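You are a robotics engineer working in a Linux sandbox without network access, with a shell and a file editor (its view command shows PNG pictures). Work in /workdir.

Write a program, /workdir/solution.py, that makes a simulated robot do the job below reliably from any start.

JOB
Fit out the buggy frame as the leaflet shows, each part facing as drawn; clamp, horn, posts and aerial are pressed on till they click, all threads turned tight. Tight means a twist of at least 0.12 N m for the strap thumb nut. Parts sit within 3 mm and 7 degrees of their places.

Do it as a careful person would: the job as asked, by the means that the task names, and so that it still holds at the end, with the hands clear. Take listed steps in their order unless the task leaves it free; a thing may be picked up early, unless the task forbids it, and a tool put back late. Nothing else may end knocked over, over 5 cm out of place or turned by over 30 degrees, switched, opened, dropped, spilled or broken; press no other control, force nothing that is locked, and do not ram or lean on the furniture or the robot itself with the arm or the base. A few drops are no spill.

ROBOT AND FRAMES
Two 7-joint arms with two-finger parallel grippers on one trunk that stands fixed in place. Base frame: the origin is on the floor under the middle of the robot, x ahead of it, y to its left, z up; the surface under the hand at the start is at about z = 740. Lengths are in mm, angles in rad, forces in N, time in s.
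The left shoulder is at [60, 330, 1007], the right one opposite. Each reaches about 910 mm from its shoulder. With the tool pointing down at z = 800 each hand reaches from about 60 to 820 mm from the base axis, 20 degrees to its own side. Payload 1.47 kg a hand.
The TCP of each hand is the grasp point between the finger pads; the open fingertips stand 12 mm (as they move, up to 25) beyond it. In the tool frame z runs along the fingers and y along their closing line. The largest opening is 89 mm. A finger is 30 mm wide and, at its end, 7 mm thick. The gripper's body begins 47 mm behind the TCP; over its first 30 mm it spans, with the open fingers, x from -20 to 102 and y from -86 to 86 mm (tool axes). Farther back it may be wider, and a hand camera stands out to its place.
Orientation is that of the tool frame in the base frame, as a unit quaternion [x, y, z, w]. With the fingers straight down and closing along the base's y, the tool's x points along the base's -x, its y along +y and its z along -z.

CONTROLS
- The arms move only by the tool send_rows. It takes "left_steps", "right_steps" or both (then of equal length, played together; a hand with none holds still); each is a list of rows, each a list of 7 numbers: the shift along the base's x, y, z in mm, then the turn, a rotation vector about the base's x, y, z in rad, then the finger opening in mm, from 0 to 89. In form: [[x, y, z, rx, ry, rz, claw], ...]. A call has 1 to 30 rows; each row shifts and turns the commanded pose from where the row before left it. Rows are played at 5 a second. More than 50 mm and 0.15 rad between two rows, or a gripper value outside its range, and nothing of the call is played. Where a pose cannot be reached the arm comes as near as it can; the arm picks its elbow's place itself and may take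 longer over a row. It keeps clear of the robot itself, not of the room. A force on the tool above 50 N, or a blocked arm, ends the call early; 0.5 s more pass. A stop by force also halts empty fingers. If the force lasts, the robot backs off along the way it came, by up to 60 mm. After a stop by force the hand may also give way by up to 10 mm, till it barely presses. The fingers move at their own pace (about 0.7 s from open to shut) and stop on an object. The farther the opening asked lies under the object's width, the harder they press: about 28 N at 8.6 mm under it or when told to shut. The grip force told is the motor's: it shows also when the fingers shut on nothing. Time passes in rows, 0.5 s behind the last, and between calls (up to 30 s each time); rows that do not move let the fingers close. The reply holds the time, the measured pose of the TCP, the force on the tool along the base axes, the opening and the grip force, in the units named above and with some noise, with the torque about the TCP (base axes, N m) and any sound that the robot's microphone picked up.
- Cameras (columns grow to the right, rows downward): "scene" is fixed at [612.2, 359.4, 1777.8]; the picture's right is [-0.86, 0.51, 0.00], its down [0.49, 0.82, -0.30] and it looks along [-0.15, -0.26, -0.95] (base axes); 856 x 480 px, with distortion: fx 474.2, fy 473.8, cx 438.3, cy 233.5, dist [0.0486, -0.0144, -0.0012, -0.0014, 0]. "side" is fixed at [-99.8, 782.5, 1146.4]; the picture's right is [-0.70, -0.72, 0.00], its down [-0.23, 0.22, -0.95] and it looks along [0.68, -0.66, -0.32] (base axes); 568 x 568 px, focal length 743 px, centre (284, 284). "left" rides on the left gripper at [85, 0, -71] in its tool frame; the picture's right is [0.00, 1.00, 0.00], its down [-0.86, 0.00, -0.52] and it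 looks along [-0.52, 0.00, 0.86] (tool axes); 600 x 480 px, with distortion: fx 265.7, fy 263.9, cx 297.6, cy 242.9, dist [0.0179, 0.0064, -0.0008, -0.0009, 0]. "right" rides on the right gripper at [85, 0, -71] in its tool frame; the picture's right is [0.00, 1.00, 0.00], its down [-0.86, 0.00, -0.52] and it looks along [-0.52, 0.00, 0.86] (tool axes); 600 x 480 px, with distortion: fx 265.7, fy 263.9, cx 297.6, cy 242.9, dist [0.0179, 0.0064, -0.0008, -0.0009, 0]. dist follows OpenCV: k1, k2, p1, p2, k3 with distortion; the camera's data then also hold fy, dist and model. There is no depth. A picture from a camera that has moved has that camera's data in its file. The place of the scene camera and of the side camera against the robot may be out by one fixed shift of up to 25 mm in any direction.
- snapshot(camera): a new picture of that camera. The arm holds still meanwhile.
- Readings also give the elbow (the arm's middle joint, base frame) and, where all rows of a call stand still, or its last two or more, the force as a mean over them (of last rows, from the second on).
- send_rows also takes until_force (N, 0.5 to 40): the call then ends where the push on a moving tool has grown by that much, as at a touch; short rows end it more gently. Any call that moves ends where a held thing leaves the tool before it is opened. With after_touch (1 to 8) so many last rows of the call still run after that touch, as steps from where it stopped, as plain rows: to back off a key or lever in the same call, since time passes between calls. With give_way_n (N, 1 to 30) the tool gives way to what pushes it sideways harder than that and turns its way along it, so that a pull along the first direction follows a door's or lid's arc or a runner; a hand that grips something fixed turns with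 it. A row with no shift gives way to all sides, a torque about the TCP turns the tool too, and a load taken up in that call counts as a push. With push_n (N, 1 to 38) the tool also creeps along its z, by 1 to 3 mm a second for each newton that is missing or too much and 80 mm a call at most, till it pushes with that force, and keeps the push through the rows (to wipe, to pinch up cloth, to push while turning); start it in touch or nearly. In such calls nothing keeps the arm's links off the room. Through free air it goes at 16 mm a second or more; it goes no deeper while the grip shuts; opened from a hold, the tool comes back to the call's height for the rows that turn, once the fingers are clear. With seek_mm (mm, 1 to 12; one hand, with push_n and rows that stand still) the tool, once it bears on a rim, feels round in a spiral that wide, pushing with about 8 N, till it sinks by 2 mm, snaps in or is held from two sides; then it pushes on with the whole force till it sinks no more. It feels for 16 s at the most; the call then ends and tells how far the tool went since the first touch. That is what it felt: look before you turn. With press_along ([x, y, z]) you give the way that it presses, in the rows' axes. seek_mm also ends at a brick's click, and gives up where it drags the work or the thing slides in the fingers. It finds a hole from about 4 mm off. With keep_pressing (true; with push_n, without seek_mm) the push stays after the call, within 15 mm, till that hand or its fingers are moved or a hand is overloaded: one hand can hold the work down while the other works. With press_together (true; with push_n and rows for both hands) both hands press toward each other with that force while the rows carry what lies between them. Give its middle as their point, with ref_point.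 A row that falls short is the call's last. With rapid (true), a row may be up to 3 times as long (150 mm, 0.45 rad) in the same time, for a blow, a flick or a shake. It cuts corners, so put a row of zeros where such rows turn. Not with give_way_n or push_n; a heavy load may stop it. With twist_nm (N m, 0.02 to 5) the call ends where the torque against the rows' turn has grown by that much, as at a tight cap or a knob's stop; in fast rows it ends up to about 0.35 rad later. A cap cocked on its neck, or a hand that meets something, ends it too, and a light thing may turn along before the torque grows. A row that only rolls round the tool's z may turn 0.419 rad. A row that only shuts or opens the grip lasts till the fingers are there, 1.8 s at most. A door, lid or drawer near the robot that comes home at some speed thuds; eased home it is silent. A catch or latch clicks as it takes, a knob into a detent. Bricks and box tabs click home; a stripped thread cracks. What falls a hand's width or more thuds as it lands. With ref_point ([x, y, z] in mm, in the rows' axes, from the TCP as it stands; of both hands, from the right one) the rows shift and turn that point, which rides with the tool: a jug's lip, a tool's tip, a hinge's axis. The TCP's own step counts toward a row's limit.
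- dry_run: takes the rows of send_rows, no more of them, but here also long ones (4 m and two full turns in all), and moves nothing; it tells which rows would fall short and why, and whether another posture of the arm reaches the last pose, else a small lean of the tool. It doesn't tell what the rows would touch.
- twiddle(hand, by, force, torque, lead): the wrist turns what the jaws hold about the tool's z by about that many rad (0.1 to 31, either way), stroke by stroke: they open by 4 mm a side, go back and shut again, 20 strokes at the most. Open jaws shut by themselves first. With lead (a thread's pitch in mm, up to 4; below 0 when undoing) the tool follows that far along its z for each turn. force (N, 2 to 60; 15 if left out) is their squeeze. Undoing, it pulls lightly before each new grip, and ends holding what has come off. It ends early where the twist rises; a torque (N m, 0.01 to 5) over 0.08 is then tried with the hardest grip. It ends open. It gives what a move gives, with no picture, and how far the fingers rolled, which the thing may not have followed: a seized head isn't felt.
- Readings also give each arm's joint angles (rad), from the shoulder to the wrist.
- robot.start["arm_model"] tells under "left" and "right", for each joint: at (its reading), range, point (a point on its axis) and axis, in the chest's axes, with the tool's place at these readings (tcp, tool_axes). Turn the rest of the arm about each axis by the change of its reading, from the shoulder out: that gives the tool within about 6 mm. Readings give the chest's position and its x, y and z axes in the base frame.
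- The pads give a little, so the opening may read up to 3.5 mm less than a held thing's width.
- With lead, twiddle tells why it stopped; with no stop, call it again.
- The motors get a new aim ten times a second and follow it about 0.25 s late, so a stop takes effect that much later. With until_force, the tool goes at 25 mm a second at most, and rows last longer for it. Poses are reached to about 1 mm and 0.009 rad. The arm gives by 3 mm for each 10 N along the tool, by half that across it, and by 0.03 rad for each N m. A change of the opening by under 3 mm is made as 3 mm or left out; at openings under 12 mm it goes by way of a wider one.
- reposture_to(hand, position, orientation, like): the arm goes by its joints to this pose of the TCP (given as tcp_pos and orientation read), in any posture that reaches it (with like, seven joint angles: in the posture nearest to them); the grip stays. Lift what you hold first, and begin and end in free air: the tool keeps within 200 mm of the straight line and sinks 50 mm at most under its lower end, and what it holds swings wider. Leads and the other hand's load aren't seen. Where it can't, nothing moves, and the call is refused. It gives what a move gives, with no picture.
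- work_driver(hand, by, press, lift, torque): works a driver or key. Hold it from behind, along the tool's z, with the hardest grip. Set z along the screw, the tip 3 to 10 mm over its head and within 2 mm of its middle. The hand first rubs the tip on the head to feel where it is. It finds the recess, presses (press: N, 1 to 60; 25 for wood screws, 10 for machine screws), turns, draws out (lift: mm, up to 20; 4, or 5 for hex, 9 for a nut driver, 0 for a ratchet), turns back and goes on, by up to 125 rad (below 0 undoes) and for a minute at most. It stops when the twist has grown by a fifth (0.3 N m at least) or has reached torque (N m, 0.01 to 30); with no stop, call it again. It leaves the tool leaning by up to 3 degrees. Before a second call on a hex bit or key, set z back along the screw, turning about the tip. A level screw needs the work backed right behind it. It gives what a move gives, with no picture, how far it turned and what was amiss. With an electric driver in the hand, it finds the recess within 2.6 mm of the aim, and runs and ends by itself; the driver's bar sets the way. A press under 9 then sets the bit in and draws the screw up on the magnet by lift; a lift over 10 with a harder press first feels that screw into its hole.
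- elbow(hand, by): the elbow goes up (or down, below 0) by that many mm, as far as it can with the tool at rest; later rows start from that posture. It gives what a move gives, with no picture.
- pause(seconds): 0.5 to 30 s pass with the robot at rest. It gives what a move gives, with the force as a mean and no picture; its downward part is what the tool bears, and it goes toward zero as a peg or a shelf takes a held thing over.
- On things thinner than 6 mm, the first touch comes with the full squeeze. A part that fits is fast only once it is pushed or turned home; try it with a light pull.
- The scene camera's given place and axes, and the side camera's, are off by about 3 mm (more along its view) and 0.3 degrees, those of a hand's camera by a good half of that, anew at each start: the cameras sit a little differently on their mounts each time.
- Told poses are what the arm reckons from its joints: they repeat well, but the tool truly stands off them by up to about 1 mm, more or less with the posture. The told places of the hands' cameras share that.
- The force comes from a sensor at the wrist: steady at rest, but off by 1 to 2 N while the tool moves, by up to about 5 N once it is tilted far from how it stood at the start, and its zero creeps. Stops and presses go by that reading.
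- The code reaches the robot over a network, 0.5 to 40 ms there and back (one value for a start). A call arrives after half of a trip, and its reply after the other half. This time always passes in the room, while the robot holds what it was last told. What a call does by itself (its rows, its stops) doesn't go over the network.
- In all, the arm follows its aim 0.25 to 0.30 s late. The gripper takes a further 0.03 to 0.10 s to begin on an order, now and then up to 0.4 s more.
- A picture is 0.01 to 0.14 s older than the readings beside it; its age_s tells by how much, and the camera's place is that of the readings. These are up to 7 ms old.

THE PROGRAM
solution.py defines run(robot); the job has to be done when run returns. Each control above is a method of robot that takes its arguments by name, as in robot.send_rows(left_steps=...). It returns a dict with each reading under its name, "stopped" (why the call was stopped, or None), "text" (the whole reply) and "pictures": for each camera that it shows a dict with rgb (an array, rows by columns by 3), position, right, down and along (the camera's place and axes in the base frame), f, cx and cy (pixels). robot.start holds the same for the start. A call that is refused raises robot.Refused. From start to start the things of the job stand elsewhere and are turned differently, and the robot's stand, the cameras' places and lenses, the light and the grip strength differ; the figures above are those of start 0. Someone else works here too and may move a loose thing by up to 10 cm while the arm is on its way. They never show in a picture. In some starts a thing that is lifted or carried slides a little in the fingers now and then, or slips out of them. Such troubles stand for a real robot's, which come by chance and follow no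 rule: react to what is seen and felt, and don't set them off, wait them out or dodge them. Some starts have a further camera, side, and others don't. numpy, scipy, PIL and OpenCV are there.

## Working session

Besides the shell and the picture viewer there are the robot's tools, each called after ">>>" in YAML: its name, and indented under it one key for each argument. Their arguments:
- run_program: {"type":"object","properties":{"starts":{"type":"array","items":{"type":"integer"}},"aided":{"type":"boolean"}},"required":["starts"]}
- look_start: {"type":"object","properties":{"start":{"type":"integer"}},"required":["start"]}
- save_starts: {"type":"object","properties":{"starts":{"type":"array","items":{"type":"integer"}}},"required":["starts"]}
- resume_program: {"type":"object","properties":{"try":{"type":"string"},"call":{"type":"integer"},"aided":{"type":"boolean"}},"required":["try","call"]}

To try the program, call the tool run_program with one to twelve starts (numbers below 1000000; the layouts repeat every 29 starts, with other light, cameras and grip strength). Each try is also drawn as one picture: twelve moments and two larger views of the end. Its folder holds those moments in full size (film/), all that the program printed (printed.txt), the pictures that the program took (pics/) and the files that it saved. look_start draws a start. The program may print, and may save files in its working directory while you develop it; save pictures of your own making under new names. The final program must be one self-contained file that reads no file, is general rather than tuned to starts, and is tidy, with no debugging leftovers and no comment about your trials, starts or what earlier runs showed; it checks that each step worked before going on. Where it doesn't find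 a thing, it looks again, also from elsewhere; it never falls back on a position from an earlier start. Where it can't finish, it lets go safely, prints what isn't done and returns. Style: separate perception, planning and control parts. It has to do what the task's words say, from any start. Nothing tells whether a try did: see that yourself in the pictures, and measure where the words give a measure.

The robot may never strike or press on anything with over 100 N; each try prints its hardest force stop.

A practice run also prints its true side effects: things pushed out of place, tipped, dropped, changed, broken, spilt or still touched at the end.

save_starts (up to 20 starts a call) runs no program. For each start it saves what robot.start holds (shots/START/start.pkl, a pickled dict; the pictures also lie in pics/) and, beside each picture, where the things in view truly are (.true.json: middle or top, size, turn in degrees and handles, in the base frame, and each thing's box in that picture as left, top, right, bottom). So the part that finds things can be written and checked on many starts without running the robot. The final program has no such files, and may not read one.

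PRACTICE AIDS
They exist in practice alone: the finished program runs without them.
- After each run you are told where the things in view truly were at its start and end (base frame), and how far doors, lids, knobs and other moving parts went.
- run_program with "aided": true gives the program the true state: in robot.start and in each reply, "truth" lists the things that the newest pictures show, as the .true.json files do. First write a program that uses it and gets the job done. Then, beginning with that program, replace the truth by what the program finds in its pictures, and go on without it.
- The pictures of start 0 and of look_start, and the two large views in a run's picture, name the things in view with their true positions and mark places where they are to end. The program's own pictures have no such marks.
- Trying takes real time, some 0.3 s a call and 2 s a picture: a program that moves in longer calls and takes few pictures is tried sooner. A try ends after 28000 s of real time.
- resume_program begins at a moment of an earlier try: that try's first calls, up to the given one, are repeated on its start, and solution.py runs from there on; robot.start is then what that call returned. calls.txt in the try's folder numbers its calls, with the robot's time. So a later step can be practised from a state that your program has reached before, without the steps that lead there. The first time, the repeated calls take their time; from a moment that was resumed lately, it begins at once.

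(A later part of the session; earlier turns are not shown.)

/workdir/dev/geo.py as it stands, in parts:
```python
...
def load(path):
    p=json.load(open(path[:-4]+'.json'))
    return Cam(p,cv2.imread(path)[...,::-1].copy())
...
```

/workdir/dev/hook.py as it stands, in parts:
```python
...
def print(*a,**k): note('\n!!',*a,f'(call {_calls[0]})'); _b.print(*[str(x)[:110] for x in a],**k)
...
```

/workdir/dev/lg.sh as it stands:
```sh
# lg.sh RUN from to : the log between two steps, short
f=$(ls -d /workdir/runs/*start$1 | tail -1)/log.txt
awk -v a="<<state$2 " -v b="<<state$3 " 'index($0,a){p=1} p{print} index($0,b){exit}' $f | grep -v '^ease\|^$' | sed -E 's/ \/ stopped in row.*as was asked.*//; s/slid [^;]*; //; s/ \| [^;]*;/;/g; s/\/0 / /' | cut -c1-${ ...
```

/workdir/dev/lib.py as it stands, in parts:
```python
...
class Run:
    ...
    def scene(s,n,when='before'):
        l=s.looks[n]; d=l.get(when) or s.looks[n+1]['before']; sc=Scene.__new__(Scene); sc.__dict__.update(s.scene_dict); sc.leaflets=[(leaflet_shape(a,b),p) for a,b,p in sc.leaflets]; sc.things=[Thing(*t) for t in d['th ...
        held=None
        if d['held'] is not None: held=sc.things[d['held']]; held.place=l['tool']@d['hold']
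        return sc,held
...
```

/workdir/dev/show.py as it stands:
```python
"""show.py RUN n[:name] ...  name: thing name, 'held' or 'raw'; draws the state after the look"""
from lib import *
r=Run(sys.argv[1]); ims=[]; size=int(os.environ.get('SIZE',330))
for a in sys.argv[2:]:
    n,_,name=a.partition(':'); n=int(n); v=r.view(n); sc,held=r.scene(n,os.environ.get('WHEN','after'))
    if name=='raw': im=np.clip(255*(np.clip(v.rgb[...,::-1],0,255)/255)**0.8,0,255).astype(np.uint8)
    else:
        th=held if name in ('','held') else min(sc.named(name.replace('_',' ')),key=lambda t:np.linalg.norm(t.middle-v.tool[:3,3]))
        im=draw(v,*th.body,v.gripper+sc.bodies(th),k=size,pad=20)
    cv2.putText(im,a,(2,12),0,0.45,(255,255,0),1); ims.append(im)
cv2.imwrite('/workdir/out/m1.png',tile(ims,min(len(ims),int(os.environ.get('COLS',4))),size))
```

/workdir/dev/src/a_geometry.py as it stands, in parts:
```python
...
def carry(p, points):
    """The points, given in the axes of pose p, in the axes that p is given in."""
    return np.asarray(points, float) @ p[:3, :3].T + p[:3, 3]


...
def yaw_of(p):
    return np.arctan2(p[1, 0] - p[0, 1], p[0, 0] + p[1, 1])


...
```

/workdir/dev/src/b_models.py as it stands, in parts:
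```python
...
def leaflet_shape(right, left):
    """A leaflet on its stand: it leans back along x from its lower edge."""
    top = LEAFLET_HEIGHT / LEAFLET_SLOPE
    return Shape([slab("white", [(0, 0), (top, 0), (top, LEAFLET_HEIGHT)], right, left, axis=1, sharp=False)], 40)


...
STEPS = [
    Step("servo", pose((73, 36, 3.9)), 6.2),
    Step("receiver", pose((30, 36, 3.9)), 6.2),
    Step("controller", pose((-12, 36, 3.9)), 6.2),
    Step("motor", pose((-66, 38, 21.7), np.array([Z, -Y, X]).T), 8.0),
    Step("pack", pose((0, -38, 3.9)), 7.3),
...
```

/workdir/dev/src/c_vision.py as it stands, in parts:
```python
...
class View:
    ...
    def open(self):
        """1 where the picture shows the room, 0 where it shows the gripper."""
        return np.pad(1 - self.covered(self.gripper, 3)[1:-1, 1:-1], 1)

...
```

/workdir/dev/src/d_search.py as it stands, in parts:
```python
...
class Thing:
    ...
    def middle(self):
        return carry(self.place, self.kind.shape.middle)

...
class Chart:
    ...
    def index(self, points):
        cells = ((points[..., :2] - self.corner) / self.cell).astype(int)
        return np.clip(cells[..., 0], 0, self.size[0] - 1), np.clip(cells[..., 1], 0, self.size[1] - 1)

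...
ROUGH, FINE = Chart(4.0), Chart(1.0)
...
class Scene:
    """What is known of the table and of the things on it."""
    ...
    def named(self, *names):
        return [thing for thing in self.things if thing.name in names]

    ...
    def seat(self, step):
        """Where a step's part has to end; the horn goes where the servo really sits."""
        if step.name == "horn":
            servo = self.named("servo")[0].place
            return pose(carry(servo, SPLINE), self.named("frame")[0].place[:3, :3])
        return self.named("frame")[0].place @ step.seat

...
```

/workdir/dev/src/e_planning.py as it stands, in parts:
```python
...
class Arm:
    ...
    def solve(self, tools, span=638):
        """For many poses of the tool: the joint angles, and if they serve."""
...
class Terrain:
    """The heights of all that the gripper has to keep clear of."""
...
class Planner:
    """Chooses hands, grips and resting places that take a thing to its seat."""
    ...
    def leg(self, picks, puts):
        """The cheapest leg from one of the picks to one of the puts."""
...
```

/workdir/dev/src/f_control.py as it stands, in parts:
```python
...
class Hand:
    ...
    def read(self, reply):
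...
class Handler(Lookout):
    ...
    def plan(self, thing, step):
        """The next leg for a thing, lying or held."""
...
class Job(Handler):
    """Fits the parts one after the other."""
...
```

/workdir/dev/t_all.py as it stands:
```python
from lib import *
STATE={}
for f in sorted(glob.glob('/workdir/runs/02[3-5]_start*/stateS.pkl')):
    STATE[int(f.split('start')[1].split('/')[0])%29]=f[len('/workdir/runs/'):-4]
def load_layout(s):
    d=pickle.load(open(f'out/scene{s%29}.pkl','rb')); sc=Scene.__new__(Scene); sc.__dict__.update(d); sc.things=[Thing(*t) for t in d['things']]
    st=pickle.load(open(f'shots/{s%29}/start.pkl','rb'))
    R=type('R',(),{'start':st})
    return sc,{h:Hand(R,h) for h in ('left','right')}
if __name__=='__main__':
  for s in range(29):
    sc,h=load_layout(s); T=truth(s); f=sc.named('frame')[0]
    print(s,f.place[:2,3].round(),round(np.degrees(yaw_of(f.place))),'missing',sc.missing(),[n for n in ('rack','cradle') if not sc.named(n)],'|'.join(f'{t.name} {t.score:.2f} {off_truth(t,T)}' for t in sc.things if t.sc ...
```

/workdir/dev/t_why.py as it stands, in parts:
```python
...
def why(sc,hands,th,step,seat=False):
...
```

```bash
cd /workdir; ls runs/030_start128 | head -30; grep -n '' runs/030_start128/calls.txt | sed -n '428,446p' | cut -c1-420; cat dev/lib.py | head -70; cat dev/t_why.py
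```

```text
calls.txt
film
film.png
log.txt
looks.pkl
pics
printed.txt
solution.py
state0.pkl
state1.pkl
state2.pkl
state3.pkl
state4.pkl
state5.pkl
stateS.pkl
428:428 613.2 s send_rows
429:429 613.2 s snapshot
430:430 621.1 s send_rows
431:431 626.9 s send_rows
432:432 632.5 s send_rows
433:433 633.8 s send_rows
434:434 635.1 s send_rows
435:435 636.4 s send_rows
436:436 637.8 s send_rows
437:437 639.1 s send_rows
438:438 640.5 s send_rows
439:439 641.9 s send_rows
440:440 643.2 s send_rows
441:441 644.6 s send_rows
442:442 646.0 s send_rows
443:443 647.3 s send_rows
444:444 652.5 s send_rows
import glob,os,json,sys
for _f in sorted(glob.glob('/workdir/dev/src/*.py')):
    exec(compile(open(_f).read(),_f,'exec'))
def loadpic(path):
    p=json.load(open(path[:-4]+'.json')); p['rgb']=cv2.imread(path)[...,::-1].copy(); return p
def draw(view,shape,place,others=(),k=3,pad=15,im=None):
    o=Outline(view,shape,place,others)
    if not len(o.local): return np.zeros((10,10,3),np.uint8)
    off,tr=o.offsets(o.strengths(3),np.zeros(len(o.local)),1.2)
    lo=np.maximum(o.pixels.min(0)-pad,0).astype(int); hi=(o.pixels.max(0)+pad).astype(int)
    im=np.clip(255*(np.clip(view.rgb[lo[1]:hi[1],lo[0]:hi[0],::-1],0,255)/255)**0.75,0,255).astype(np.uint8)
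    if k>20: k=k/max(im.shape[:2])
    im=cv2.resize(im,None,fx=k,fy=k,interpolation=cv2.INTER_CUBIC)
    for p,t,f in zip(o.pixels,tr,off):
        q=((p-lo+0.5)*k-0.5)
        cv2.circle(im,tuple(int(round(v)) for v in q),1,(0,255,0) if t>0.3 and abs(f)<1 else (255,0,255),-1)
    return im
import pickle,time
np.set_printoptions(suppress=True,linewidth=200,precision=3)
def quat_pose(p,q): return pose(p,Rotation.from_quat(q).as_matrix())
def load_survey(s,run='012',verbose=False):
    st,log=pickle.load(open(f'/workdir/runs/{run}_start{s}/survey.pkl','rb')); views=[]; cams={}
    for h in ('left','right'):
        cam=cams[h]=Camera()
        vs=[View(p,cam,T,o) for side,p,T,o,q in log if side==h]
        fit=cam.calibrate([v for v in vs if v.opening>88])
        for v in vs: v.place=v.tool@cam.mount
        C=inverse(Camera().mount)@cam.mount
        if verbose: print(s,h,'share',round(fit.share,2),fit.count,'corr',C[:3,3],rotvec_of(C[:3,:3])*1000,'mount',cam.mount[:3,3])
        views+=vs
    return st,views,cams
TRUE={'servo':'steering servo','receiver':'receiver','controller':'speed controller','motor':'buggy motor','pack':'drive pack','horn':'servo horn','clamp':'motor clamp','buffer':'front buffer','strap':'pack strap','brace':'buffer brace','nut':'strap thumb nut','tall stay':'tall blue damper stay','short stay':'short red damper stay','post':'body post'}
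def truth(s):
    T={}
    for f in glob.glob(f'/workdir/shots/{s%29}/pics/000_*.true.json'):
        for t in json.load(open(f))['things']: T[(t['name'],tuple(t['centre']))]=t
    return list(T.values())
def off_truth(th,T):
    c=[t for t in T if t['name']==TRUE.get(th.name)]
    if not c: return f'{th.middle.round(0)} {np.degrees(yaw_of(th.place)):.0f}'
    t=min(c,key=lambda t:np.linalg.norm(th.middle-t['centre'])); d=np.linalg.norm(th.middle-t['centre'])
    return f'{d:.1f}'
class Run:
    def __init__(s,name):
        s.dir=glob.glob(f'/workdir/runs/{name}*')[0]; s.looks,s.scene_dict,s.start=pickle.load(open(s.dir+'/looks.pkl','rb'))
        s.files=[f for f in sorted(glob.glob(s.dir+'/pics/*.png'),key=lambda f:int(os.path.basename(f).split('_')[0])) if not os.path.basename(f).startswith('000') and ('left' in f or 'right' in f)]
        s.files=s.files[len(s.files)-len(s.looks):]
    def view(s,n):
        l=s.looks[n]; cam=Camera.__new__(Camera); cam.__dict__.update({k:l[k] for k in ('mount','table','window')})
        return View(loadpic(s.files[n]),cam,l['tool'],l['opening'])
    def scene(s,n,when='before'):
        l=s.looks[n]; d=l.get(when) or s.looks[n+1]['before']; sc=Scene.__new__(Scene); sc.__dict__.update(s.scene_dict); sc.leaflets=[(leaflet_shape(a,b),p) for a,b,p in sc.leaflets]; sc.things=[Thing(*t) for t in d['things']]
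        held=None
        if d['held'] is not None: held=sc.things[d['held']]; held.place=l['tool']@d['hold']
        return sc,held
def tile(ims,cols,size=330):
    out=[]
    for im in ims:
        k=size/max(im.shape[:2]); im=cv2.resize(im,None,fx=k,fy=k) if abs(k-1)>0.02 else im
        t=np.zeros((size,size,3),np.uint8); t[:im.shape[0],:im.shape[1]]=im[:size,:size]; out.append(t)
    while len(out)%cols: out.append(out[0]*0)
    return np.vstack([np.hstack(out[i:i+cols]) for i in range(0,len(out),cols)])

def told_place(picture):
    u, _, v = np.linalg.svd(np.array([picture["right"], picture["down"], picture["along"]]).T)
    return pose(picture["position"], u @ v)
def note(*a,end='\n'):
    if os.environ.get('NOTE'): print(*a,end=end)
def note_fit(name,fit,before,near):
    change=fit.place@inverse(before)
from t_plan import *
def why(sc,hands,th,step,seat=False):
    P=Planner(hands,sc,th,step,square=not os.environ.get('SKEW'))
    for side in hands:
        S=(P.seats if seat else P.picks)[side]
        at,by=np.nonzero(np.isfinite(S.costs)); 
        if len(at)>6000: k=np.random.choice(len(at),6000,replace=False); at,by=at[k],by[k]
        if not len(at): print('  ',side,'nothing passes the filter'); continue
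        tools=S.places[at]@P.grips[by]; w=P.widths[by]
        ik=S.arm.solve(tools)[1]&S.arm.solve(tools+pose(60*Z)-np.eye(4))[1]
        ikb=S.arm.solve(tools,650)[1]&S.arm.solve(tools@pose(-60*Z),650)[1]
        res=[]
        for play,H in ((S.play,(P.terrain.near,P.terrain.wide)),(6,(P.terrain.heights,P.terrain.middling))):
            F=[];B=[]
            for back,wider in ((0,0),(0,play),(12,play),(30,play),(60,play)):
                f,b=P.terrain.clearances(tools@pose(-back*Z),np.minimum(w+wider,89),*H); F.append(f);B.append(b)
            F=np.min(F,0);B=np.min(B,0); res.append((F,B))
        tilt=np.degrees(np.arccos(np.clip(-tools[:,2,2],-1,1)))
        print('  ',side,len(at),'ik',ik.sum(),'ikb',ikb.sum(),'min tilt',tilt[ikb].min(initial=99).round(),end=' ')
        for F,B in res:
            ok=(F>0.8); print('| fingers ok',ok.sum(),'&ikb',(ok&ikb).sum(),'best body',B[ok&ikb].max(initial=-99).round(1),'best fingers',F[ikb&(B>5)].max(initial=-99).round(1),'all',(ok&ikb&(B>5)).sum(),end=' ')
        print()
        F,B=res[1]; cand=np.flatnonzero(ikb&(F>0.3))
        for c in cand[np.argsort(-B[cand])][:3]:
            best=None
            for back in (0,12,30,60):
                pts=carry(tools[c]@pose(-back*Z),Terrain.BODY); g=pts[:,2]-P.terrain.middling[FINE.index(pts)]; k=g.argmin()
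                if best is None or g[k]<best[0]: best=(g[k].round(1),back,Terrain.BODY[k].round(),pts[k].round())
            print('     w',w[c],'tilt',tilt[c].round(),'ik',ik[c],'z',tools[c][:3,2].round(2),'x',tools[c][:3,0].round(2),'B',B[c].round(1),best)
if __name__=='__main__':
  for a in sys.argv[1:]:
    s,i,*seat=a.split(':'); s,i=int(s),int(i)
    sc,hands=load_layout(s)
    for step in STEPS[:i+1]:
        th=[t for t in sc.named(step.name) if not t.seated]
        th=min(th,key=lambda t:np.linalg.norm(t.middle-sc.seat(step)[:3,3]))
        if step is not STEPS[i]: th.place=sc.seat(step); th.seated=True
    print(s,step.name,th.middle.round(),th.place[2,:3].round(2),'unsettled',sc.unsettled(th)); why(sc,hands,th,step,bool(seat))
```

View /workdir/runs/030_start128/film.png

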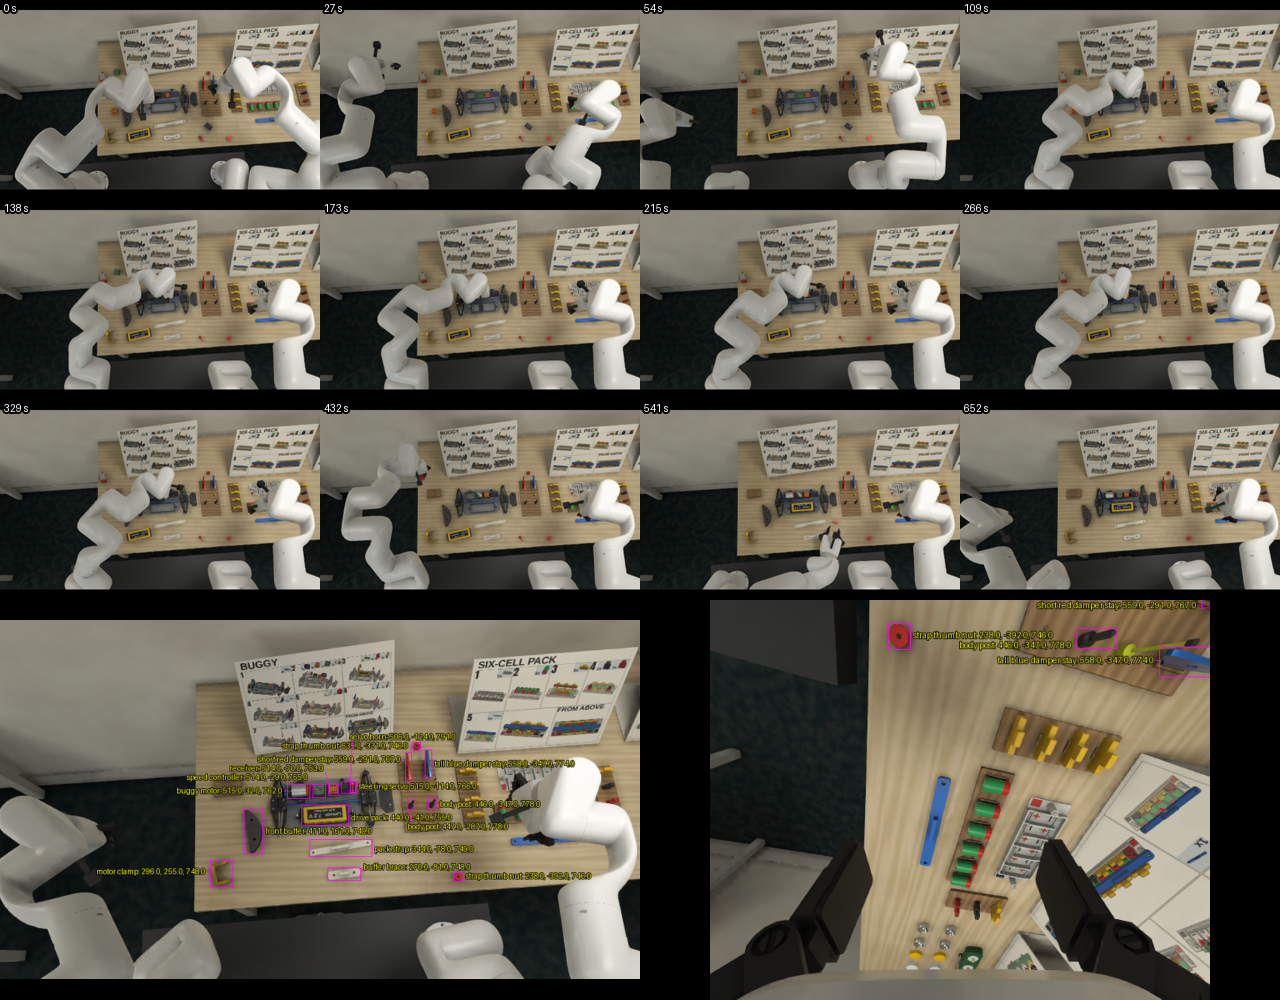

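```bash
cd /workdir; cat dev/t_plan.py | head -40; cat > dev/t_state.py <<'EOF'
from lib import *
class FakeRobot:
    Refused=Exception
    def __init__(s,start): s.start=start
def load_state(name):
    d=pickle.load(open(f'/workdir/runs/{name}.pkl','rb'))
    job=Job(FakeRobot(d['start']))
    sc=job.scene=Scene.__new__(Scene); sc.__dict__.update(d['scene']); sc.leaflets=[(leaflet_shape(a,b),p) for a,b,p in sc.leaflets]; sc.things=[Thing(*t) for t in d['things']]
    for s,h in job.hands.items():
        e=d['hands'][s]; h.camera.__dict__.update(e['cam']); h.read(e['reply']); h.parked,h.claw=e['parked'],e['claw']
    return job
def tell(job,leg):
    if not leg: return print(None)
    print(leg.side,'w',round(leg.width,1),'cost',round(leg.cost,1),'last',leg.last,'square',leg.square)
    for p in (leg.source,leg.target):
        t=p@leg.grip; q,g=job.hands[leg.side].arm.solve(t[None]); print('   ',t[:3,3].round(),'z',t[:3,2].round(2),'x',t[:3,0].round(2),q[0].round(2),g)
if __name__=='__main__':
    job=load_state(sys.argv[1]); step=STEPS[int(sys.argv[2])]
    th=min((t for t in job.scene.named(step.name) if not t.seated),key=lambda t:np.linalg.norm(t.middle-job.scene.seat(step)[:3,3]))
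    print(th.middle.round(),th.place[2,:3].round(2)); t=time.time()
    for sq in (True,False): tell(job,Planner(job.hands,job.scene,th,step,(),sq).plan()); print(round(time.time()-t,1),'s')
EOF
export OMP_NUM_THREADS=1 OPENBLAS_NUM_THREADS=1; cd dev; timeout 200 python3 t_state.py 030_start128/state5 6;  timeout 200 python3 t_state.py 030_start131/state4 5; grep -h "fell short\|elbow\|repost" ../runs/030*/log.txt | head
```

```text
from t_all import *
def desc(l):
    t=lambda p:int(round(np.degrees(np.arccos(np.clip(-(p@l.grip)[2,2],-1,1)))))
    return f"{l.side[0]}{l.width:.0f}:{t(l.source)}/{t(l.target)}({l.cost:.0f})"+"*"*(not l.square)
if __name__=='__main__':
  for s in [int(a) for a in sys.argv[2:]]:
    sc,arms=load_layout(s); out=[]; T0=time.time()
    for step in STEPS:
        th=[t for t in sc.named(step.name) if not t.seated]
        if not th:
            out.append(step.name+' MISSING'); sc.things.append(Thing(step.name,sc.seat(step),1,True)); continue
        th=min(th,key=lambda t:np.linalg.norm(t.middle-sc.seat(step)[:3,3])); txt=step.name+' '; t0=time.time()
        for k in range(4):
            l=Planner(arms,sc,th,step).plan() or Planner(arms,sc,th,step,square=False).plan()
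            if not l: txt+='NONE'; break
            txt+=desc(l)
            if l.last: break
            th.place=l.target
            down=-th.place[2,:3]; d=max(th.kind.rests,key=lambda r:unit(r)@down)
            th.place=th.kind.resting(d,*th.middle[:2],740,0); th.place=turned(th.place,Z*yaw_of(l.target@inverse(th.place)),th.middle)
        th.place=sc.seat(step); th.seated=True
        dt=time.time()-t0
        if os.environ.get("V"): print(txt,round(dt,1),flush=True)
        if k or dt>4 or not l or l.cost>7: out.append(txt+(f' {dt:.0f}s' if dt>4 else ''))
    print(s,round(time.time()-T0),' | '.join(out),flush=True)
[296. 256. 748.] [-1.  0.  0.]
right w 59.6 cost 8.9 last False square True
    [294. 263. 765.] z [ 0.08 -0.33 -0.94] x [-0.22  0.91 -0.34] [ 1.26  1.16  0.    0.8  -0.18  1.49 -0.5 ] [ True]
    [297.  98. 770.] z [ 0.94  0.   -0.34] x [0.34 0.   0.94] [ 1.5   0.61  0.    2.18 -1.51  1.22  2.77] [ True]
0.8 s
right w 59.6 cost 2.0 last False square False
    [293. 266. 762.] z [ 0.  0. -1.] x [-0.24  0.97 -0.  ] [ 1.2   0.83  0.    1.44 -0.    0.88 -0.61] [ True]
    [325.  98. 762.] z [-0. -0. -1.] x [ 1. -0. -0.] [ 1.02  0.44  0.    2.11 -0.    0.59  1.02] [ True]
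1.8 s
[ 766. -255.  746.] [ 0.99  0.15 -0.  ]
None
1.5 s
None
3.1 s
!! clamp: the right hand fell short (call 432)
!! clamp: the right hand fell short (call 433)
!! clamp: the right hand fell short (call 434)
!! clamp: the right hand fell short (call 435)
!! clamp: the right hand fell short (call 436)
!! clamp: the right hand fell short (call 437)
!! clamp: the right hand fell short (call 438)
!! clamp: the right hand fell short (call 439)
!! clamp: the right hand fell short (call 440)
!! clamp: the right hand fell short (call 441)
```

```bash
cd /workdir/dev; export OMP_NUM_THREADS=1 OPENBLAS_NUM_THREADS=1; SIZE=560 COLS=2 python3 show.py 030_start131 49:raw 50:raw 51:raw 53:raw
```

```text
(no output)
```

View /workdir/out/m1.png

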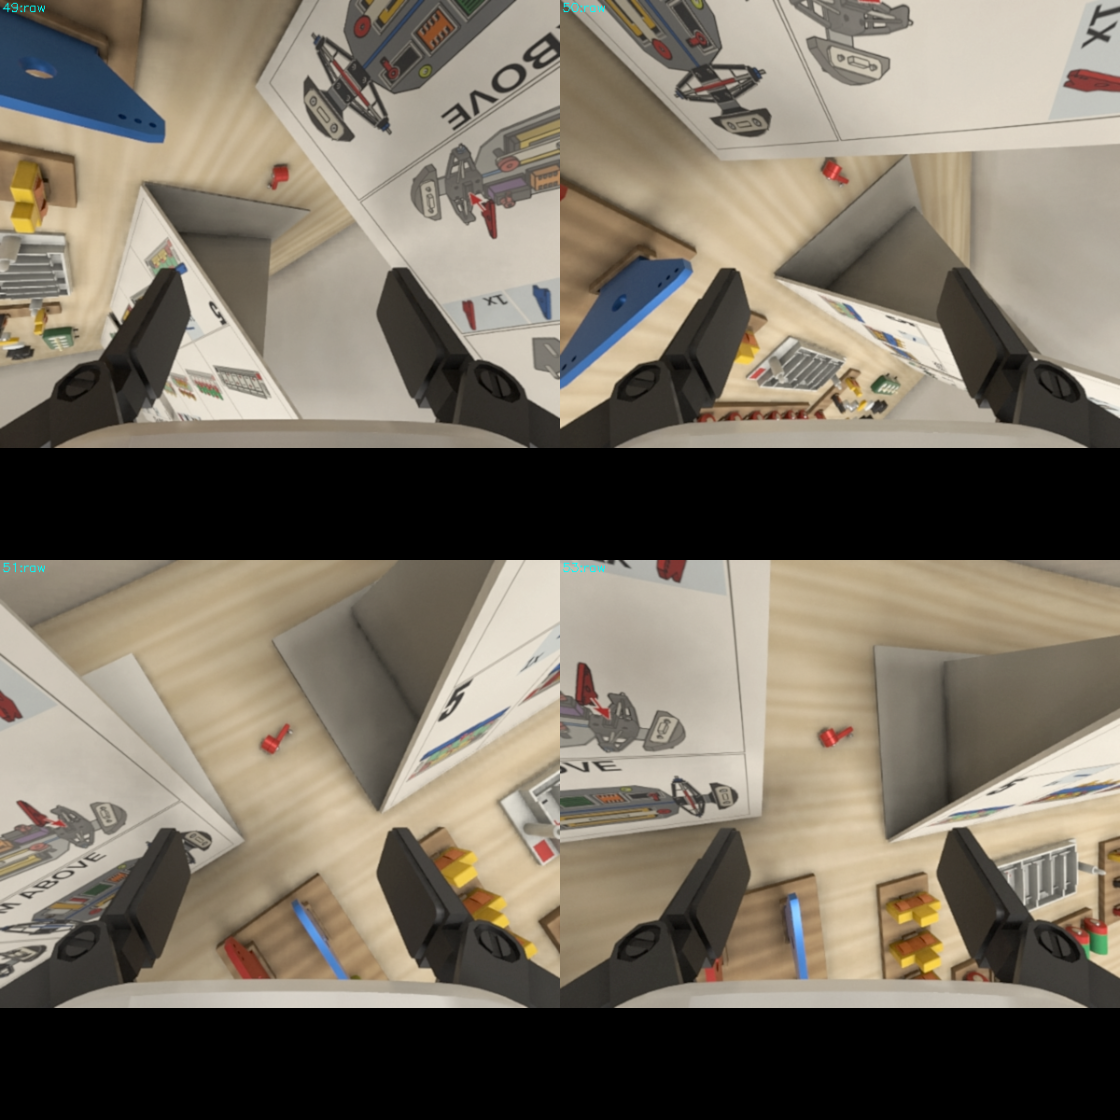

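```bash
cd /workdir/dev; export OMP_NUM_THREADS=1 OPENBLAS_NUM_THREADS=1; cat > /tmp/w.py <<'EOF'
import sys; sys.path.insert(0,'/workdir/dev')
from t_state import *
import t_why
from t_why import why
job=load_state('030_start131/state4'); step=STEPS[5]; sc=job.scene
th=sc.named('horn')[0]
for s,p in sc.leaflets: print(s.lows[0],s.highs[0],p[:3,3].round(),np.degrees(yaw_of(p)).round(1), carry(p,[[0,s.lows[0,1],0],[0,s.highs[0,1],0]]).round())
why(sc,job.hands,th,step)
os.environ['SKEW']='1'; why(sc,job.hands,th,step)
T=Terrain(sc,th); H=T.heights; i,j=FINE.index(th.middle)
im=np.uint8(np.clip((H[i-250:i+150,j-200:j+200]-740)*2,0,255)); im=cv2.applyColorMap(im,cv2.COLORMAP_JET); cv2.circle(im,(200,250),6,(255,255,255),1)
cv2.imwrite('/workdir/out/m1.png',cv2.resize(im[::-1,::-1],None,fx=2,fy=2))
EOF
timeout 200 python3 /tmp/w.py
```

```text
[   0. -726.    0.] [ 157.895 -302.     300.   ] [654.   0. 740.] 0.0 [[ 654. -726.  740.]
 [ 654. -302.  740.]]
[   0.    -179.797    0.   ] [157.895 252.222 300.   ] [703.  -6. 740.] -0.5 [[ 701. -186.  740.]
 [ 705.  246.  740.]]
   left 13 ik 0 ikb 0 min tilt 99.0 | fingers ok 0 &ikb 0 best body -99.0 best fingers -99.0 all 0 | fingers ok 0 &ikb 0 best body -99.0 best fingers -99.0 all 0 
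   right 137 ik 86 ikb 102 min tilt 0.0 | fingers ok 84 &ikb 72 best body -99.0 best fingers -99.0 all 0 | fingers ok 84 &ikb 72 best body -79.7 best fingers -99.0 all 0 
     w 13.8 tilt 1.0 ik True z [ 0.01 -0.02 -1.  ] x [-0.46  0.89 -0.02] B -79.7 (np.float64(-79.7), 0, array([ 30.,  48., -72.]), array([ 788., -191.,  839.]))
     w 13.8 tilt 1.0 ik True z [ 0.01 -0.02 -1.  ] x [-0.46  0.89 -0.02] B -79.8 (np.float64(-79.8), 0, array([ 30.,  48., -72.]), array([ 786., -188.,  839.]))
     w 13.8 tilt 1.0 ik True z [ 0.01 -0.02 -1.  ] x [-0.46  0.89 -0.02] B -81.2 (np.float64(-81.2), 0, array([ 30.,  48., -72.]), array([ 788., -191.,  837.]))
   left 90 ik 0 ikb 0 min tilt 99.0 | fingers ok 17 &ikb 0 best body -99.0 best fingers -99.0 all 0 | fingers ok 23 &ikb 0 best body -99.0 best fingers -99.0 all 0 
   right 3622 ik 2378 ikb 2878 min tilt 0.0 | fingers ok 2848 &ikb 2269 best body -73.4 best fingers -99.0 all 0 | fingers ok 2914 &ikb 2316 best body -35.8 best fingers -99.0 all 0 
     w 15.37908513010067 tilt 0.0 ik True z [-0.  0. -1.] x [-0.22  0.98 -0.  ] B -35.8 (np.float64(-35.8), 0, array([102.,  19., -61.]), array([ 759., -137.,  829.]))
     w 31.500273808329155 tilt 50.0 ik True z [ 0.73 -0.23 -0.64] x [ 0.61 -0.19  0.77] B -36.0 (np.float64(-9.2), 0, array([-13., -48., -48.]), array([ 723., -191.,  788.]))
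     w 15.37908513010067 tilt 0.0 ik True z [-0.  0. -1.] x [-0.22  0.98 -0.  ] B -37.3 (np.float64(-37.3), 0, array([102.,  19., -61.]), array([ 759., -137.,  827.]))
```

View /workdir/out/m1.png

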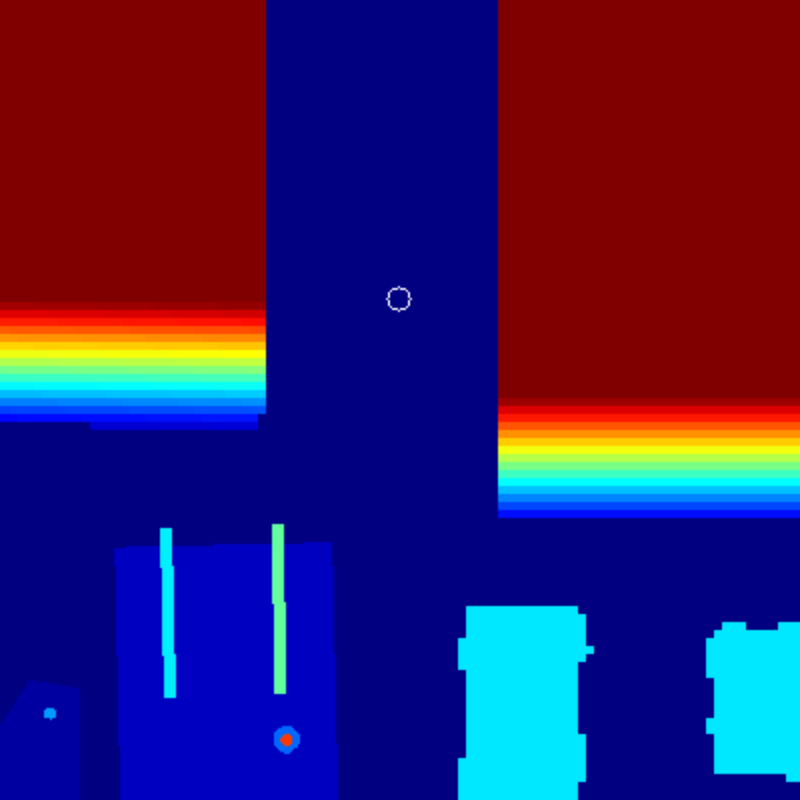

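```bash
cd /workdir; W=190 bash dev/lg.sh 126 4 8 | grep -v "^over\|^(" | cut -c1-170 | head -90
```

```text
<<state4 call 133 clock 231.0 real 288 cpu 35>>
#40 lying 0.78 -0.9 0.0 -0.0; TRUE [ 0.3 -0.3  0.5] tilt 90/90 yaw -95.0/-13
== horn: left w31.8 last False square True cost 21.1 t=236.5 [50, 17] grip 31.9 False
#41 held 0.90/67 -0.1 -0.3 0.0; TRUE [ 0.6 -0.1  0.4] tilt 90/90 yaw -95.0/-13
#42 held 0.86/42 -0.0 0.0 0.0; TRUE [-0.1  0.2 -0.3] tilt 24/24 yaw 2.0/0
put True [-0.  -0.8  0.4]
#43 #44 rests 0.77 [0.   0.4  0.92] TRUE [ 0.1 -0.2  0.2] tilt 23/24 yaw 0.0/2
#45 lying 0.75 0.3 -0.4 0.0; TRUE [-0.2  0.2  0.2] tilt 23/24 yaw 0.0/3
== horn: left w13.9 last True square True cost 3.8 t=269.4 [24, 0] grip 14.4 False
#46 held 0.70/50 -0.3 0.7 -0.0; TRUE [0.1 0.1 0.7] tilt 20/23 yaw 8.0/4
#47 frame 0.48/515 -0.7 0.3 -0.4; held 0.56/48 -0.2 -0.1 -0.0; TRUE [1.  0.4 0.2] tilt 4/1 yaw -87.0/-90
#48 frame 0.41/503 -0.2 -0.4 0.0; held 0.48/50 0.1 -0.3 -0.0; TRUE [0.2 0.2 0.9] tilt 5 yaw -87.0/-90
#49 frame 0.42/508 0.0 0.2 0.0; held 0.50/52 0.3 -0.3 -0.0; TRUE [ 0.3  0.1 -0.1] tilt 5/1 yaw -88.0/-90
#50 frame 0.41/504 0.1 -0.1 0.0; held 0.57/54 0.0 0.0 -0.0; TRUE [ 0.2 -0.3  0.3] tilt 4/1 yaw -88.0/-90
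#51 frame 0.54/573 0.5 -0.3 0.5; seated 0.80 1.1 -1.5 0.0; TRUE [-0.9 -0.  -0.8] tilt 0/0 yaw -78.0/-78
#52 seated 0.79 0.6 -1.8 0.0; TRUE [-0.3  0.1 -0.8] tilt 0/0 yaw -78.0/-78
#53 frame 0.58/674 0.6 -0.4 -0.5; TRUE [-0.3  0.1 -0.8] tilt 0 yaw -78.0/-78
!! horn: the horn is not home (call 187)
#54 #55 studied 0.80 -0.3 0.1 -0.0; TRUE [-0.1  0.  -0.7] tilt 0/0 yaw -78.0/-79
#56 lying 0.77 1.2 0.2 0.0; TRUE [-1.3 -0.1 -0.7] tilt 0/0 yaw -78.0/-78
== horn: left w13.9 last True square True cost 3.2 t=312.5 [0, 0] grip 14.1 False
#57 held4.5 0.82/55 -0.8 0.1 1.2; TRUE [-0.3  0.5 -0.2] tilt 0 yaw -79.0/-78
!! horn: the horn moved in the fingers (call 198)
#58 frame 0.47/550 -0.7 0.6 0.0; held 0.57/54 -0.1 -0.1 0.0; TRUE [-0.3  0.2  0.1] tilt 1 yaw -91.0/-90
#59 frame 0.47/516 -0.2 -0.4 0.0; held 0.53/53 -0.0 -0.5 -0.0; TRUE [0.3 0.1 0.5] tilt 1/1 yaw -91.0/-91
#60 frame 0.46/504 0.1 0.3 -0.0; held 0.53/57 0.2 0.6 0.0; TRUE [-0.2  0.1  0.1] tilt 1/1 yaw -90.0/-90
#61 frame 0.46/529 -0.1 -0.1 -0.0; held 0.53/57 -0.1 -0.5 -0.0; TRUE [-0.1 -0.5  0.2] tilt 2 yaw -91.0/-91
#62 frame 0.52/593 0.3 -0.0 0.2; seated 0.71 0.5 -0.5 0.0; TRUE [-0.7  0.7  0.3] tilt 0/0 yaw -92.0/-91
on crown [0.4 0.1 2.1]
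#63 frame 0.62/623 1.4 -0.2 -0.4; TRUE [-0.6  0.4  1.7] tilt 0 yaw -93.0/-90
<<state5 call 238 clock 364.6 real 410 cpu 46>>
#64 lying 0.57 -0.3 0.6 0.0; TRUE [-0.3 -0.1  0.2] tilt 90/90 yaw -47.0/-47
== clamp: left w59.6 last True square True cost 9.4 t=368.2 [50, 40] grip 60.0 False
#65 held 0.59/160 -0.2 -0.1 0.1; TRUE [-0.7  1.1 -0. ] tilt 90/89 yaw -35.0/-47
#66 frame 0.57/163 -0.9 -1.3 0.4; held4.5 0.68/167 0.4 -0.2 0.9; TRUE [0.1 1.  0.5] tilt 1 yaw 90.0/-89
!! clamp: the clamp moved in the fingers (call 247)
#67 frame 0.61/186 0.1 -0.1 0.2; held 0.65/167 -0.0 -0.1 0.0; TRUE [0.8 0.7 0.3] tilt 2/1 yaw 89.0/-90
#68 frame 0.41/80 0.2 0.6 -0.0; held 0.62/124 0.0 0.0 0.0; TRUE [0.5 0.5 0.4] tilt 3 yaw 88.0/-91
#69 frame 0.45/85 -0.0 -0.0 0.0; held 0.62/123 0.0 -0.1 -0.0; TRUE [0.3 0.3 0.7] tilt 3/2 yaw 88.0/-90
#70 frame 0.30/66 -0.4 0.0 0.0; held 0.56/125 -0.0 -0.1 0.0; TRUE [0.8 0.7 0.5] tilt 1 yaw 88.0/-90
#71 frame 0.62/171 -0.2 -0.4 0.1; held 0.74/125 -0.9 0.2 -0.0; TRUE [0.1 1.9 0.2] tilt 1/2 yaw 88.0/-91
#72 frame 0.25/59 0.3 0.1 -0.0; held 0.70/93 -0.1 -0.0 0.0; TRUE [ 1.   1.6 -0. ] tilt 1/1 yaw 88.0/-90
!! clamp: the clamp does not go into its seat (call 376)
#73 held 0.69/197 0.2 0.2 -0.0; TRUE [-1.  -1.  -0.2] tilt 2/2 yaw -136.0/45
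put True [ 0.5 -0.7  0.7]
#74 #75 rests 0.65 [0. 0. 1.] TRUE [1.  0.  0.4] tilt 0 yaw -136.0/45
#76 lying 0.66 0.9 0.4 -0.2; TRUE [ 0.2 -0.4  0.6] tilt 0/0 yaw -136.0/43
== clamp: left w59.6 last True square True cost 0.0 t=543.3 [0, 0] grip 60.0 False
#77 held 0.66/173 0.5 0.3 0.1; TRUE [-0.3 -0.5  0.8] tilt 0/1 yaw -136.0/-136
#78 frame 0.63/490 -0.7 2.1 -0.7; held4.5 0.64/168 -0.8 0.1 1.4; TRUE [ 0.7 -1.2  2.6] tilt 1/1 yaw -90.0/-91
!! clamp: the clamp moved in the fingers (call 398)
#79 frame 0.58/327 0.2 0.0 0.1; held 0.80/172 0.0 -0.1 0.0; TRUE [-0.4  1.4  1.9] tilt 1 yaw 91.0/91
#80 frame 0.63/305 -0.2 0.1 -0.0; held 0.56/174 0.0 -0.1 0.0; TRUE [0.3 1.5 1.8] tilt 1/1 yaw 91.0/90
#81 frame 0.59/454 0.8 0.5 -0.1; seated 0.53 -1.4 1.5 -0.0; TRUE [ 1.3 -2.8 -2.6] tilt 0/0 yaw 90.0/-90
on crown [0.2 0.3 2.2]
#82 frame 0.70/531 0.4 0.1 0.1; TRUE [-0.5 -1.4  0.2] tilt 0 yaw 90.0/-90
<<state6 call 434 clock 596.6 real 617 cpu 53>>
#83 lying 0.85 1.3 -0.7 -0.0; TRUE [-0.7  1.2  0.2] tilt 0/0 yaw -135.0/-135
== buffer: left w40.8 last True square True cost 9.6 t=601.2 [10, 10] grip 40.9 False
#84 held 0.89/220 0.5 -0.1 0.2; TRUE [-0.5  0.3  0.9] tilt 0 yaw -135.0/-135
#85 frame 0.65/372 0.5 -1.3 0.4; held 0.71/188 0.1 0.0 0.0; TRUE [0.  0.8 0.5] tilt 1 yaw -90.0/-90
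#86 frame 0.42/303 -1.8 -0.5 -0.1; held 0.64/212 -0.0 0.0 -0.0; TRUE [-0.2  0.1  0.3] tilt 0 yaw -90.0/-90
#87 frame 0.61/291 1.0 0.9 0.0; held 0.64/218 -0.0 0.0 0.0; TRUE [-0.7 -0.2  0.8] tilt 0 yaw -90.0/-90
#88 frame 0.56/313 -0.3 0.2 0.0; held 0.63/215 -0.0 -0.0 0.0; TRUE [-0.2 -0.1  0.6] tilt 1/1 yaw -90.0/-90
#89 frame 0.55/397 0.3 -0.5 0.1; seated 0.67 -0.4 0.1 -0.1; TRUE [ 0.1  0.1 -0.8] tilt 0/0 yaw -90.0/-90
<<state7 call 457 clock 633.4 real 649 cpu 55>>
#90 lying 0.94 -0.2 -0.9 0.0; TRUE [0.7 0.5 0.2] tilt 0/0 yaw -89.0/91
== strap: left w7.2 last True square True cost 1.5 t=642.3 [0, 0] grip 0.0 False
missed by [-0.1 -0.4  0.1]
!! strap: the fingers missed the strap (call 465)
#91 hunted strap [479.  14. 749.] 0.71
#92 #93 studied 0.61 -0.3 1.3 0.1; TRUE [ 0.7 12.6  0.1] tilt 0/0 yaw -89.0/91
#94 lying 0.74 0.3 0.2 0.1; TRUE [ 0.4 12.4  0.1] tilt 0/0 yaw -89.0/91
== strap: left w7.2 last True square True cost 1.3 t=661.1 [0, 0] grip 8.0 False
#95 held 0.49/183 0.6 0.1 0.0; TRUE [-0.2 12.7 -0.2] tilt 0 yaw -89.0/-89
#96 frame 0.78/362 -1.3 1.0 -0.6; held 0.44/152 -0.5 0.0 -0.0; TRUE [ 0.1 11.6  0.3] tilt 0 yaw -90.0/-90
#97 frame 0.65/358 -0.1 -0.6 -0.0; held 0.48/183 -1.0 -0.0 -0.1; TRUE [ 0.5 11.5  0.1] tilt 0/1 yaw -90.0/-90
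#98 frame 0.70/349 -0.1 0.2 -0.0; held 0.52/181 -0.9 -0.1 -0.1; TRUE [-0.1 10.1  0.2] tilt 1 yaw -90.0/-90
#99 frame 0.73/349 0.1 0.1 -0.0; held 0.51/182 -0.4 0.0 -0.0; TRUE [ 0.5  9.3 -0.5] tilt 0/1 yaw -90.0/-90
#100 frame 0.78/385 0.1 -0.2 -0.0; held 0.56/177 -1.6 -0.0 -0.0; TRUE [0.  8.6 0. ] tilt 1/1 yaw -90.0/-90
#101 frame 0.67/349 -0.2 -0.1 -0.0; held 0.53/173 0.3 0.0 0.0; TRUE [0.8 8.4 0.5] tilt 1/1 yaw -90.0/-90
!! strap: the strap does not go into its seat (call 611)
#102 held 0.60/184 -2.7 -0.2 -0.1; TRUE [-5.3  0.5 -0.2] tilt 1/3 yaw 0.0/-0
put True [ 0.7 -0.1  3. ]
#103 #104 rests 0.83 [ 0. -0.  1.] TRUE [0.3 0.3 0.3] tilt 0 yaw 0.0/0
#105 lying 0.89 0.0 0.1 0.1; TRUE [0.2 0.1 0.2] tilt 0/0 yaw 0.0/-0
== strap: left w7.2 last True square True cost 1.8 t=825.3 [0, 0] grip 8.0 False
#106 held 0.70/186 -0.3 -0.1 0.0; TRUE [ 1.3  0.1 -0.1] tilt 0 yaw 0.0/-0
#107 frame 0.63/383 -0.1 -0.7 0.4; held 0.69/185 0.3 0.1 -0.2; TRUE [0.1 0.3 0.2] tilt 0 yaw 90.0/90
#108 frame 0.58/343 0.1 0.2 -0.0; held 0.78/185 -0.0 -0.0 -0.2; TRUE [-0.1  0.6  0.1] tilt 0 yaw 90.0/90
```

```bash
cd /workdir; W=150 bash dev/lg.sh 126 4 6 | grep "^over\|^(" | cut -c1-130 | head -42; echo; for s in 126 127 128 129 130 132 133 134 135; do echo "-- $s"; W=250 bash dev/lg.sh $s 4 5 | grep -A3 "^over" | grep -v "^--\|^#.*held" | sed -E 's/\([0-9]+N [-0-9.]+\) //g; s/frame [^;]*;//' | cut -c1-120; done
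```

```text
over [-0.7 -0.4] down [ 0.8 -0.9  2.8]
(4N -0.2) (7N -0.5) (10N -0.4) (12N -0.5) (15N -0.7) (18N -1.8) (18N -4.8) press [ 0.  -0.3 -4.8] [0.3, -0.3, 17.8] False
over [0.1 0.3] down [0.3 0.1 2. ]
(4N -0.1) (8N -0.3) (11N -0.4) (14N -0.6) (16N -0.7) (18N -1.1) (18N -4.4) press [-0.3 -0.4 -4.4] [1.0, -0.6, 18.4] False
(3N -0.1) (7N -0.2) (11N -0.3) (13N -0.4) (16N -0.7) (20N -0.8) (22N -1.7 click) (25N -1.7 click) press [ 0.1  0.3 -1.7] [0.7, 0.6
over [-0.5 -0.1] down [-0.   0.4  5.7]
over [0.3 1.3] down [0.5 0.6 5.7]
over [-0.  -0.4] down [ 0.3 -0.1  5.8]
over [0.4 1.2] down [0.6 0.8 5.8]
over [-1.1 -1.1] down [-0.  -0.1  5.8]
over [-0.9  0.9] down [-0.5  0.5  5.3]
over [ 1.5 -0.5] down [ 1.4 -0.1  7.1]
over [-1.6  2.5] down [-0.8  2.   6.9]
over [ 0.6 -2.1] down [ 0.9 -2.   7.2]
over [0.9 1.4] down [0.8 1.8 6.7]
over [-1.  -1.7] down [-0.5 -0.3  6. ]
over [ 2.2 -0.2] down [2.4 0.3 8. ]
over [-2.   0.1] down [-1.   0.2  5.6]
over [ 0.1 -0.2] down [-0.1  0.2  6.7]
over [0.2 1.2] down [-0.2  1.1  6.2]
over [ 0.1 -0.8] down [ 0.3 -0.5  6.9]
over [1.7 0.9] down [1.5 0.9 8. ]
over [-0.8  0.4] down [-0.8  0.3  5.4]
over [-1.1 -0.4] down [-0.2  0.6  5.6]
over [-0.9  1.9] down [-0.8  1.1  5.8]
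over [-2.3  0.3] down [-1.   0.5  5.2]
over [-2.3  1.3] down [-1.3  0.5  5.6]
over [ 0.2 -0.3] down [ 0.3 -0.8  7.1]
over [0.9 2.6] down [0.5 2.5 7.4]
over [-1.8 -1.1] down [-1.5 -0.9  6.9]
over [-0.7 -1.3] down [-0.6 -1.7  6.9]
over [-0.2 -0. ] down [ 0.3 -1.3  3.9]
(2N -0.1) (7N -0.1) (11N -0.1) (15N -0.2) (20N -0.3) (12N -8.2) press [ 0.3  1.5 -8.2] [-1.3, -2.1, 11.9] False
(4N -0.1) (8N -0.1) (11N -0.2) (15N -0.3) (19N -0.3) (23N -0.4) (26N -1.2 click) (30N -1.2 click) press [-0.3 -0.6 -1.2] [-5.7, 0.

-- 126
over [-0.7 -0.4] down [ 0.8 -0.9  2.8]
press [ 0.  -0.3 -4.8] [0.3, -0.3, 17.8] False
#51  seated 0.80 1.1 -1.5 0.0; TRUE [-0.9 -0.  -0.8] tilt 0/0 yaw -78.0/-78
#52 seated 0.79 0.6 -1.8 0.0; TRUE [-0.3  0.1 -0.8] tilt 0/0 yaw -78.0/-78
over [0.1 0.3] down [0.3 0.1 2. ]
press [-0.3 -0.4 -4.4] [1.0, -0.6, 18.4] False
#62  seated 0.71 0.5 -0.5 0.0; TRUE [-0.7  0.7  0.3] tilt 0/0 yaw -92.0/-91
on crown [0.4 0.1 2.1]
-- 127
over [-0.  -0.2] down [-0.1  0.1  1.5]
press [ 0.8 -0.1 -2.8] [-2.6, 0.1, 23.5] False
#51  seated 0.83 0.4 -1.2 -0.0; TRUE [-0.5 -0.8  0.1] tilt 0/0 yaw -87.0/-87
on crown [ 0.1 -0.7  1.7]
-- 128
over [ 0.4 -0.8] down [ 0.3 -0.2  0.4]
press [-0.1 -0.2 -3.6] [-0.5, 1.2, 18.5] False
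#88  seated 0.82 0.1 0.5 -0.0; TRUE [-1.2 -0.7  1.6] tilt 0/0 yaw -93.0/-94
on crown [ 0.6 -0.4  2.3]
-- 129
over [0.3 0.4] down [0.3 0.2 1.5]
(17N -1.5 click) (19N -2.4 click) press [ 0.2 -0.2 -2.4] [-2.4, 0.0, 19.0] True
#59  TRUE [0.9 0.7 0.5] tilt 0 yaw -90.0/-90
<<state5 call 219 clock 347.7 real 380 cpu 42>>
-- 130
over [-0.1 -0.1] down [0.1 0.3 2.3]
press [ 0.7  0.2 -3.7] [-2.3, -1.7, 18.1] False
#66  seated 0.75 -0.6 -0.7 -0.0; TRUE [-0.6 -0.1 -0.4] tilt 5/0 yaw -87.0/-86
on crown [0.8 0.2 2. ]
-- 132
over [0.3 0.2] down [-0.2  0.7  1.4]
press [ 0.6  0.  -2.8] [-0.3, -1.1, 17.9] False
#67  seated 0.68 0.2 -0.8 -0.0; TRUE [-0.7  0.7  0.9] tilt 0/0 yaw -82.0/-80
#68 seated 0.76 -0.3 -0.8 0.1; TRUE [-0.2  0.6  0.9] tilt 0/0 yaw -82.0/-82
over [0.1 0.4] down [-0.1 -0.2  1.5]
press [ 0.6  0.7 -4.9] [0.7, -0.2, 17.5] False
#76  seated 0.75 0.4 2.3 -0.0; TRUE [-0.3  0.7  0.9] tilt 0/0 yaw -102.0/-101
#77 seated 0.82 -0.1 2.4 0.9; TRUE [0.2 0.8 0. ] tilt 0/2 yaw -102.0/-102
over [ 0.  -0.2] down [0.5 0.3 1.1]
press [ 0.3  0.3 -5. ] [1.1, -0.3, 18.4] False
#86  seated 0.81 -0.1 2.1 0.0; TRUE [-1.1  0.6  1.3] tilt 0/0 yaw -95.0/-97
#87 seated 0.82 -1.3 2.1 2.0; TRUE [ 0.1  0.8 -0.7] tilt 0/3 yaw -95.0/-95
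over [-0.1 -0.2] down [0.2 0.1 3.6]
over [-1.5  0.9] down [-0.7  0.   3. ]
press [ 0.3  0.4 -2.6] [-3.2, -1.2, 18.1] False
#95  seated 0.76 -0.9 -0.6 -0.0; TRUE [ 0.6  0.4 -0.6] tilt 5/0 yaw -85.0/-85
#96 seated 0.80 -0.3 -0.3 -1.3; TRUE [-0.1  0.2  0.7] tilt 5/6 yaw -85.0/-86
over [-0.3  0.7] down [-0.4  0.1  1.8]
press [ 0.6  0.1 -2.9] [-2.0, -0.7, 17.7] False
#104  seated 0.77 -0.0 -0.4 0.0; TRUE [0.5 0.7 0.5] tilt 5/0 yaw -88.0/-89
on crown [ 0.  -0.1  2.5]
-- 133
over [0.2 0.2] down [ 0.4 -0.4  1.9]
(21N -2.2 click) (22N -4.5 click) press [ 0.9 -0.3 -4.5] [-1.0, -1.7, 22.0] True
#59  TRUE [ 0.8 -0.3  1.3] tilt 0 yaw -91.0/-90
<<state5 call 205 clock 328.5 real 356 cpu 42>>
-- 134
over [0.3 0.5] down [0.8 0.2 2.2]
press [ 0.1  0.3 -5.5] [0.7, -0.6, 18.6] False
#42  seated 0.74 0.6 0.8 0.0; TRUE [-0.5 -0.7  0.1] tilt 0/0 yaw -90.0/-91
on crown [-0.1  0.2  2.5]
-- 135
over [-0.1 -0.3] down [-0.4  0.   2.2]
press [-0.2 -0.5 -2.9] [-0.2, -0.6, 18.2] False
#65  seated 0.80 -0.3 -0.6 -0.0; TRUE [-0.6  0.6 -1. ] tilt 0/0 yaw -87.0/-86
on crown [-0.3 -0.1  1.6]
```

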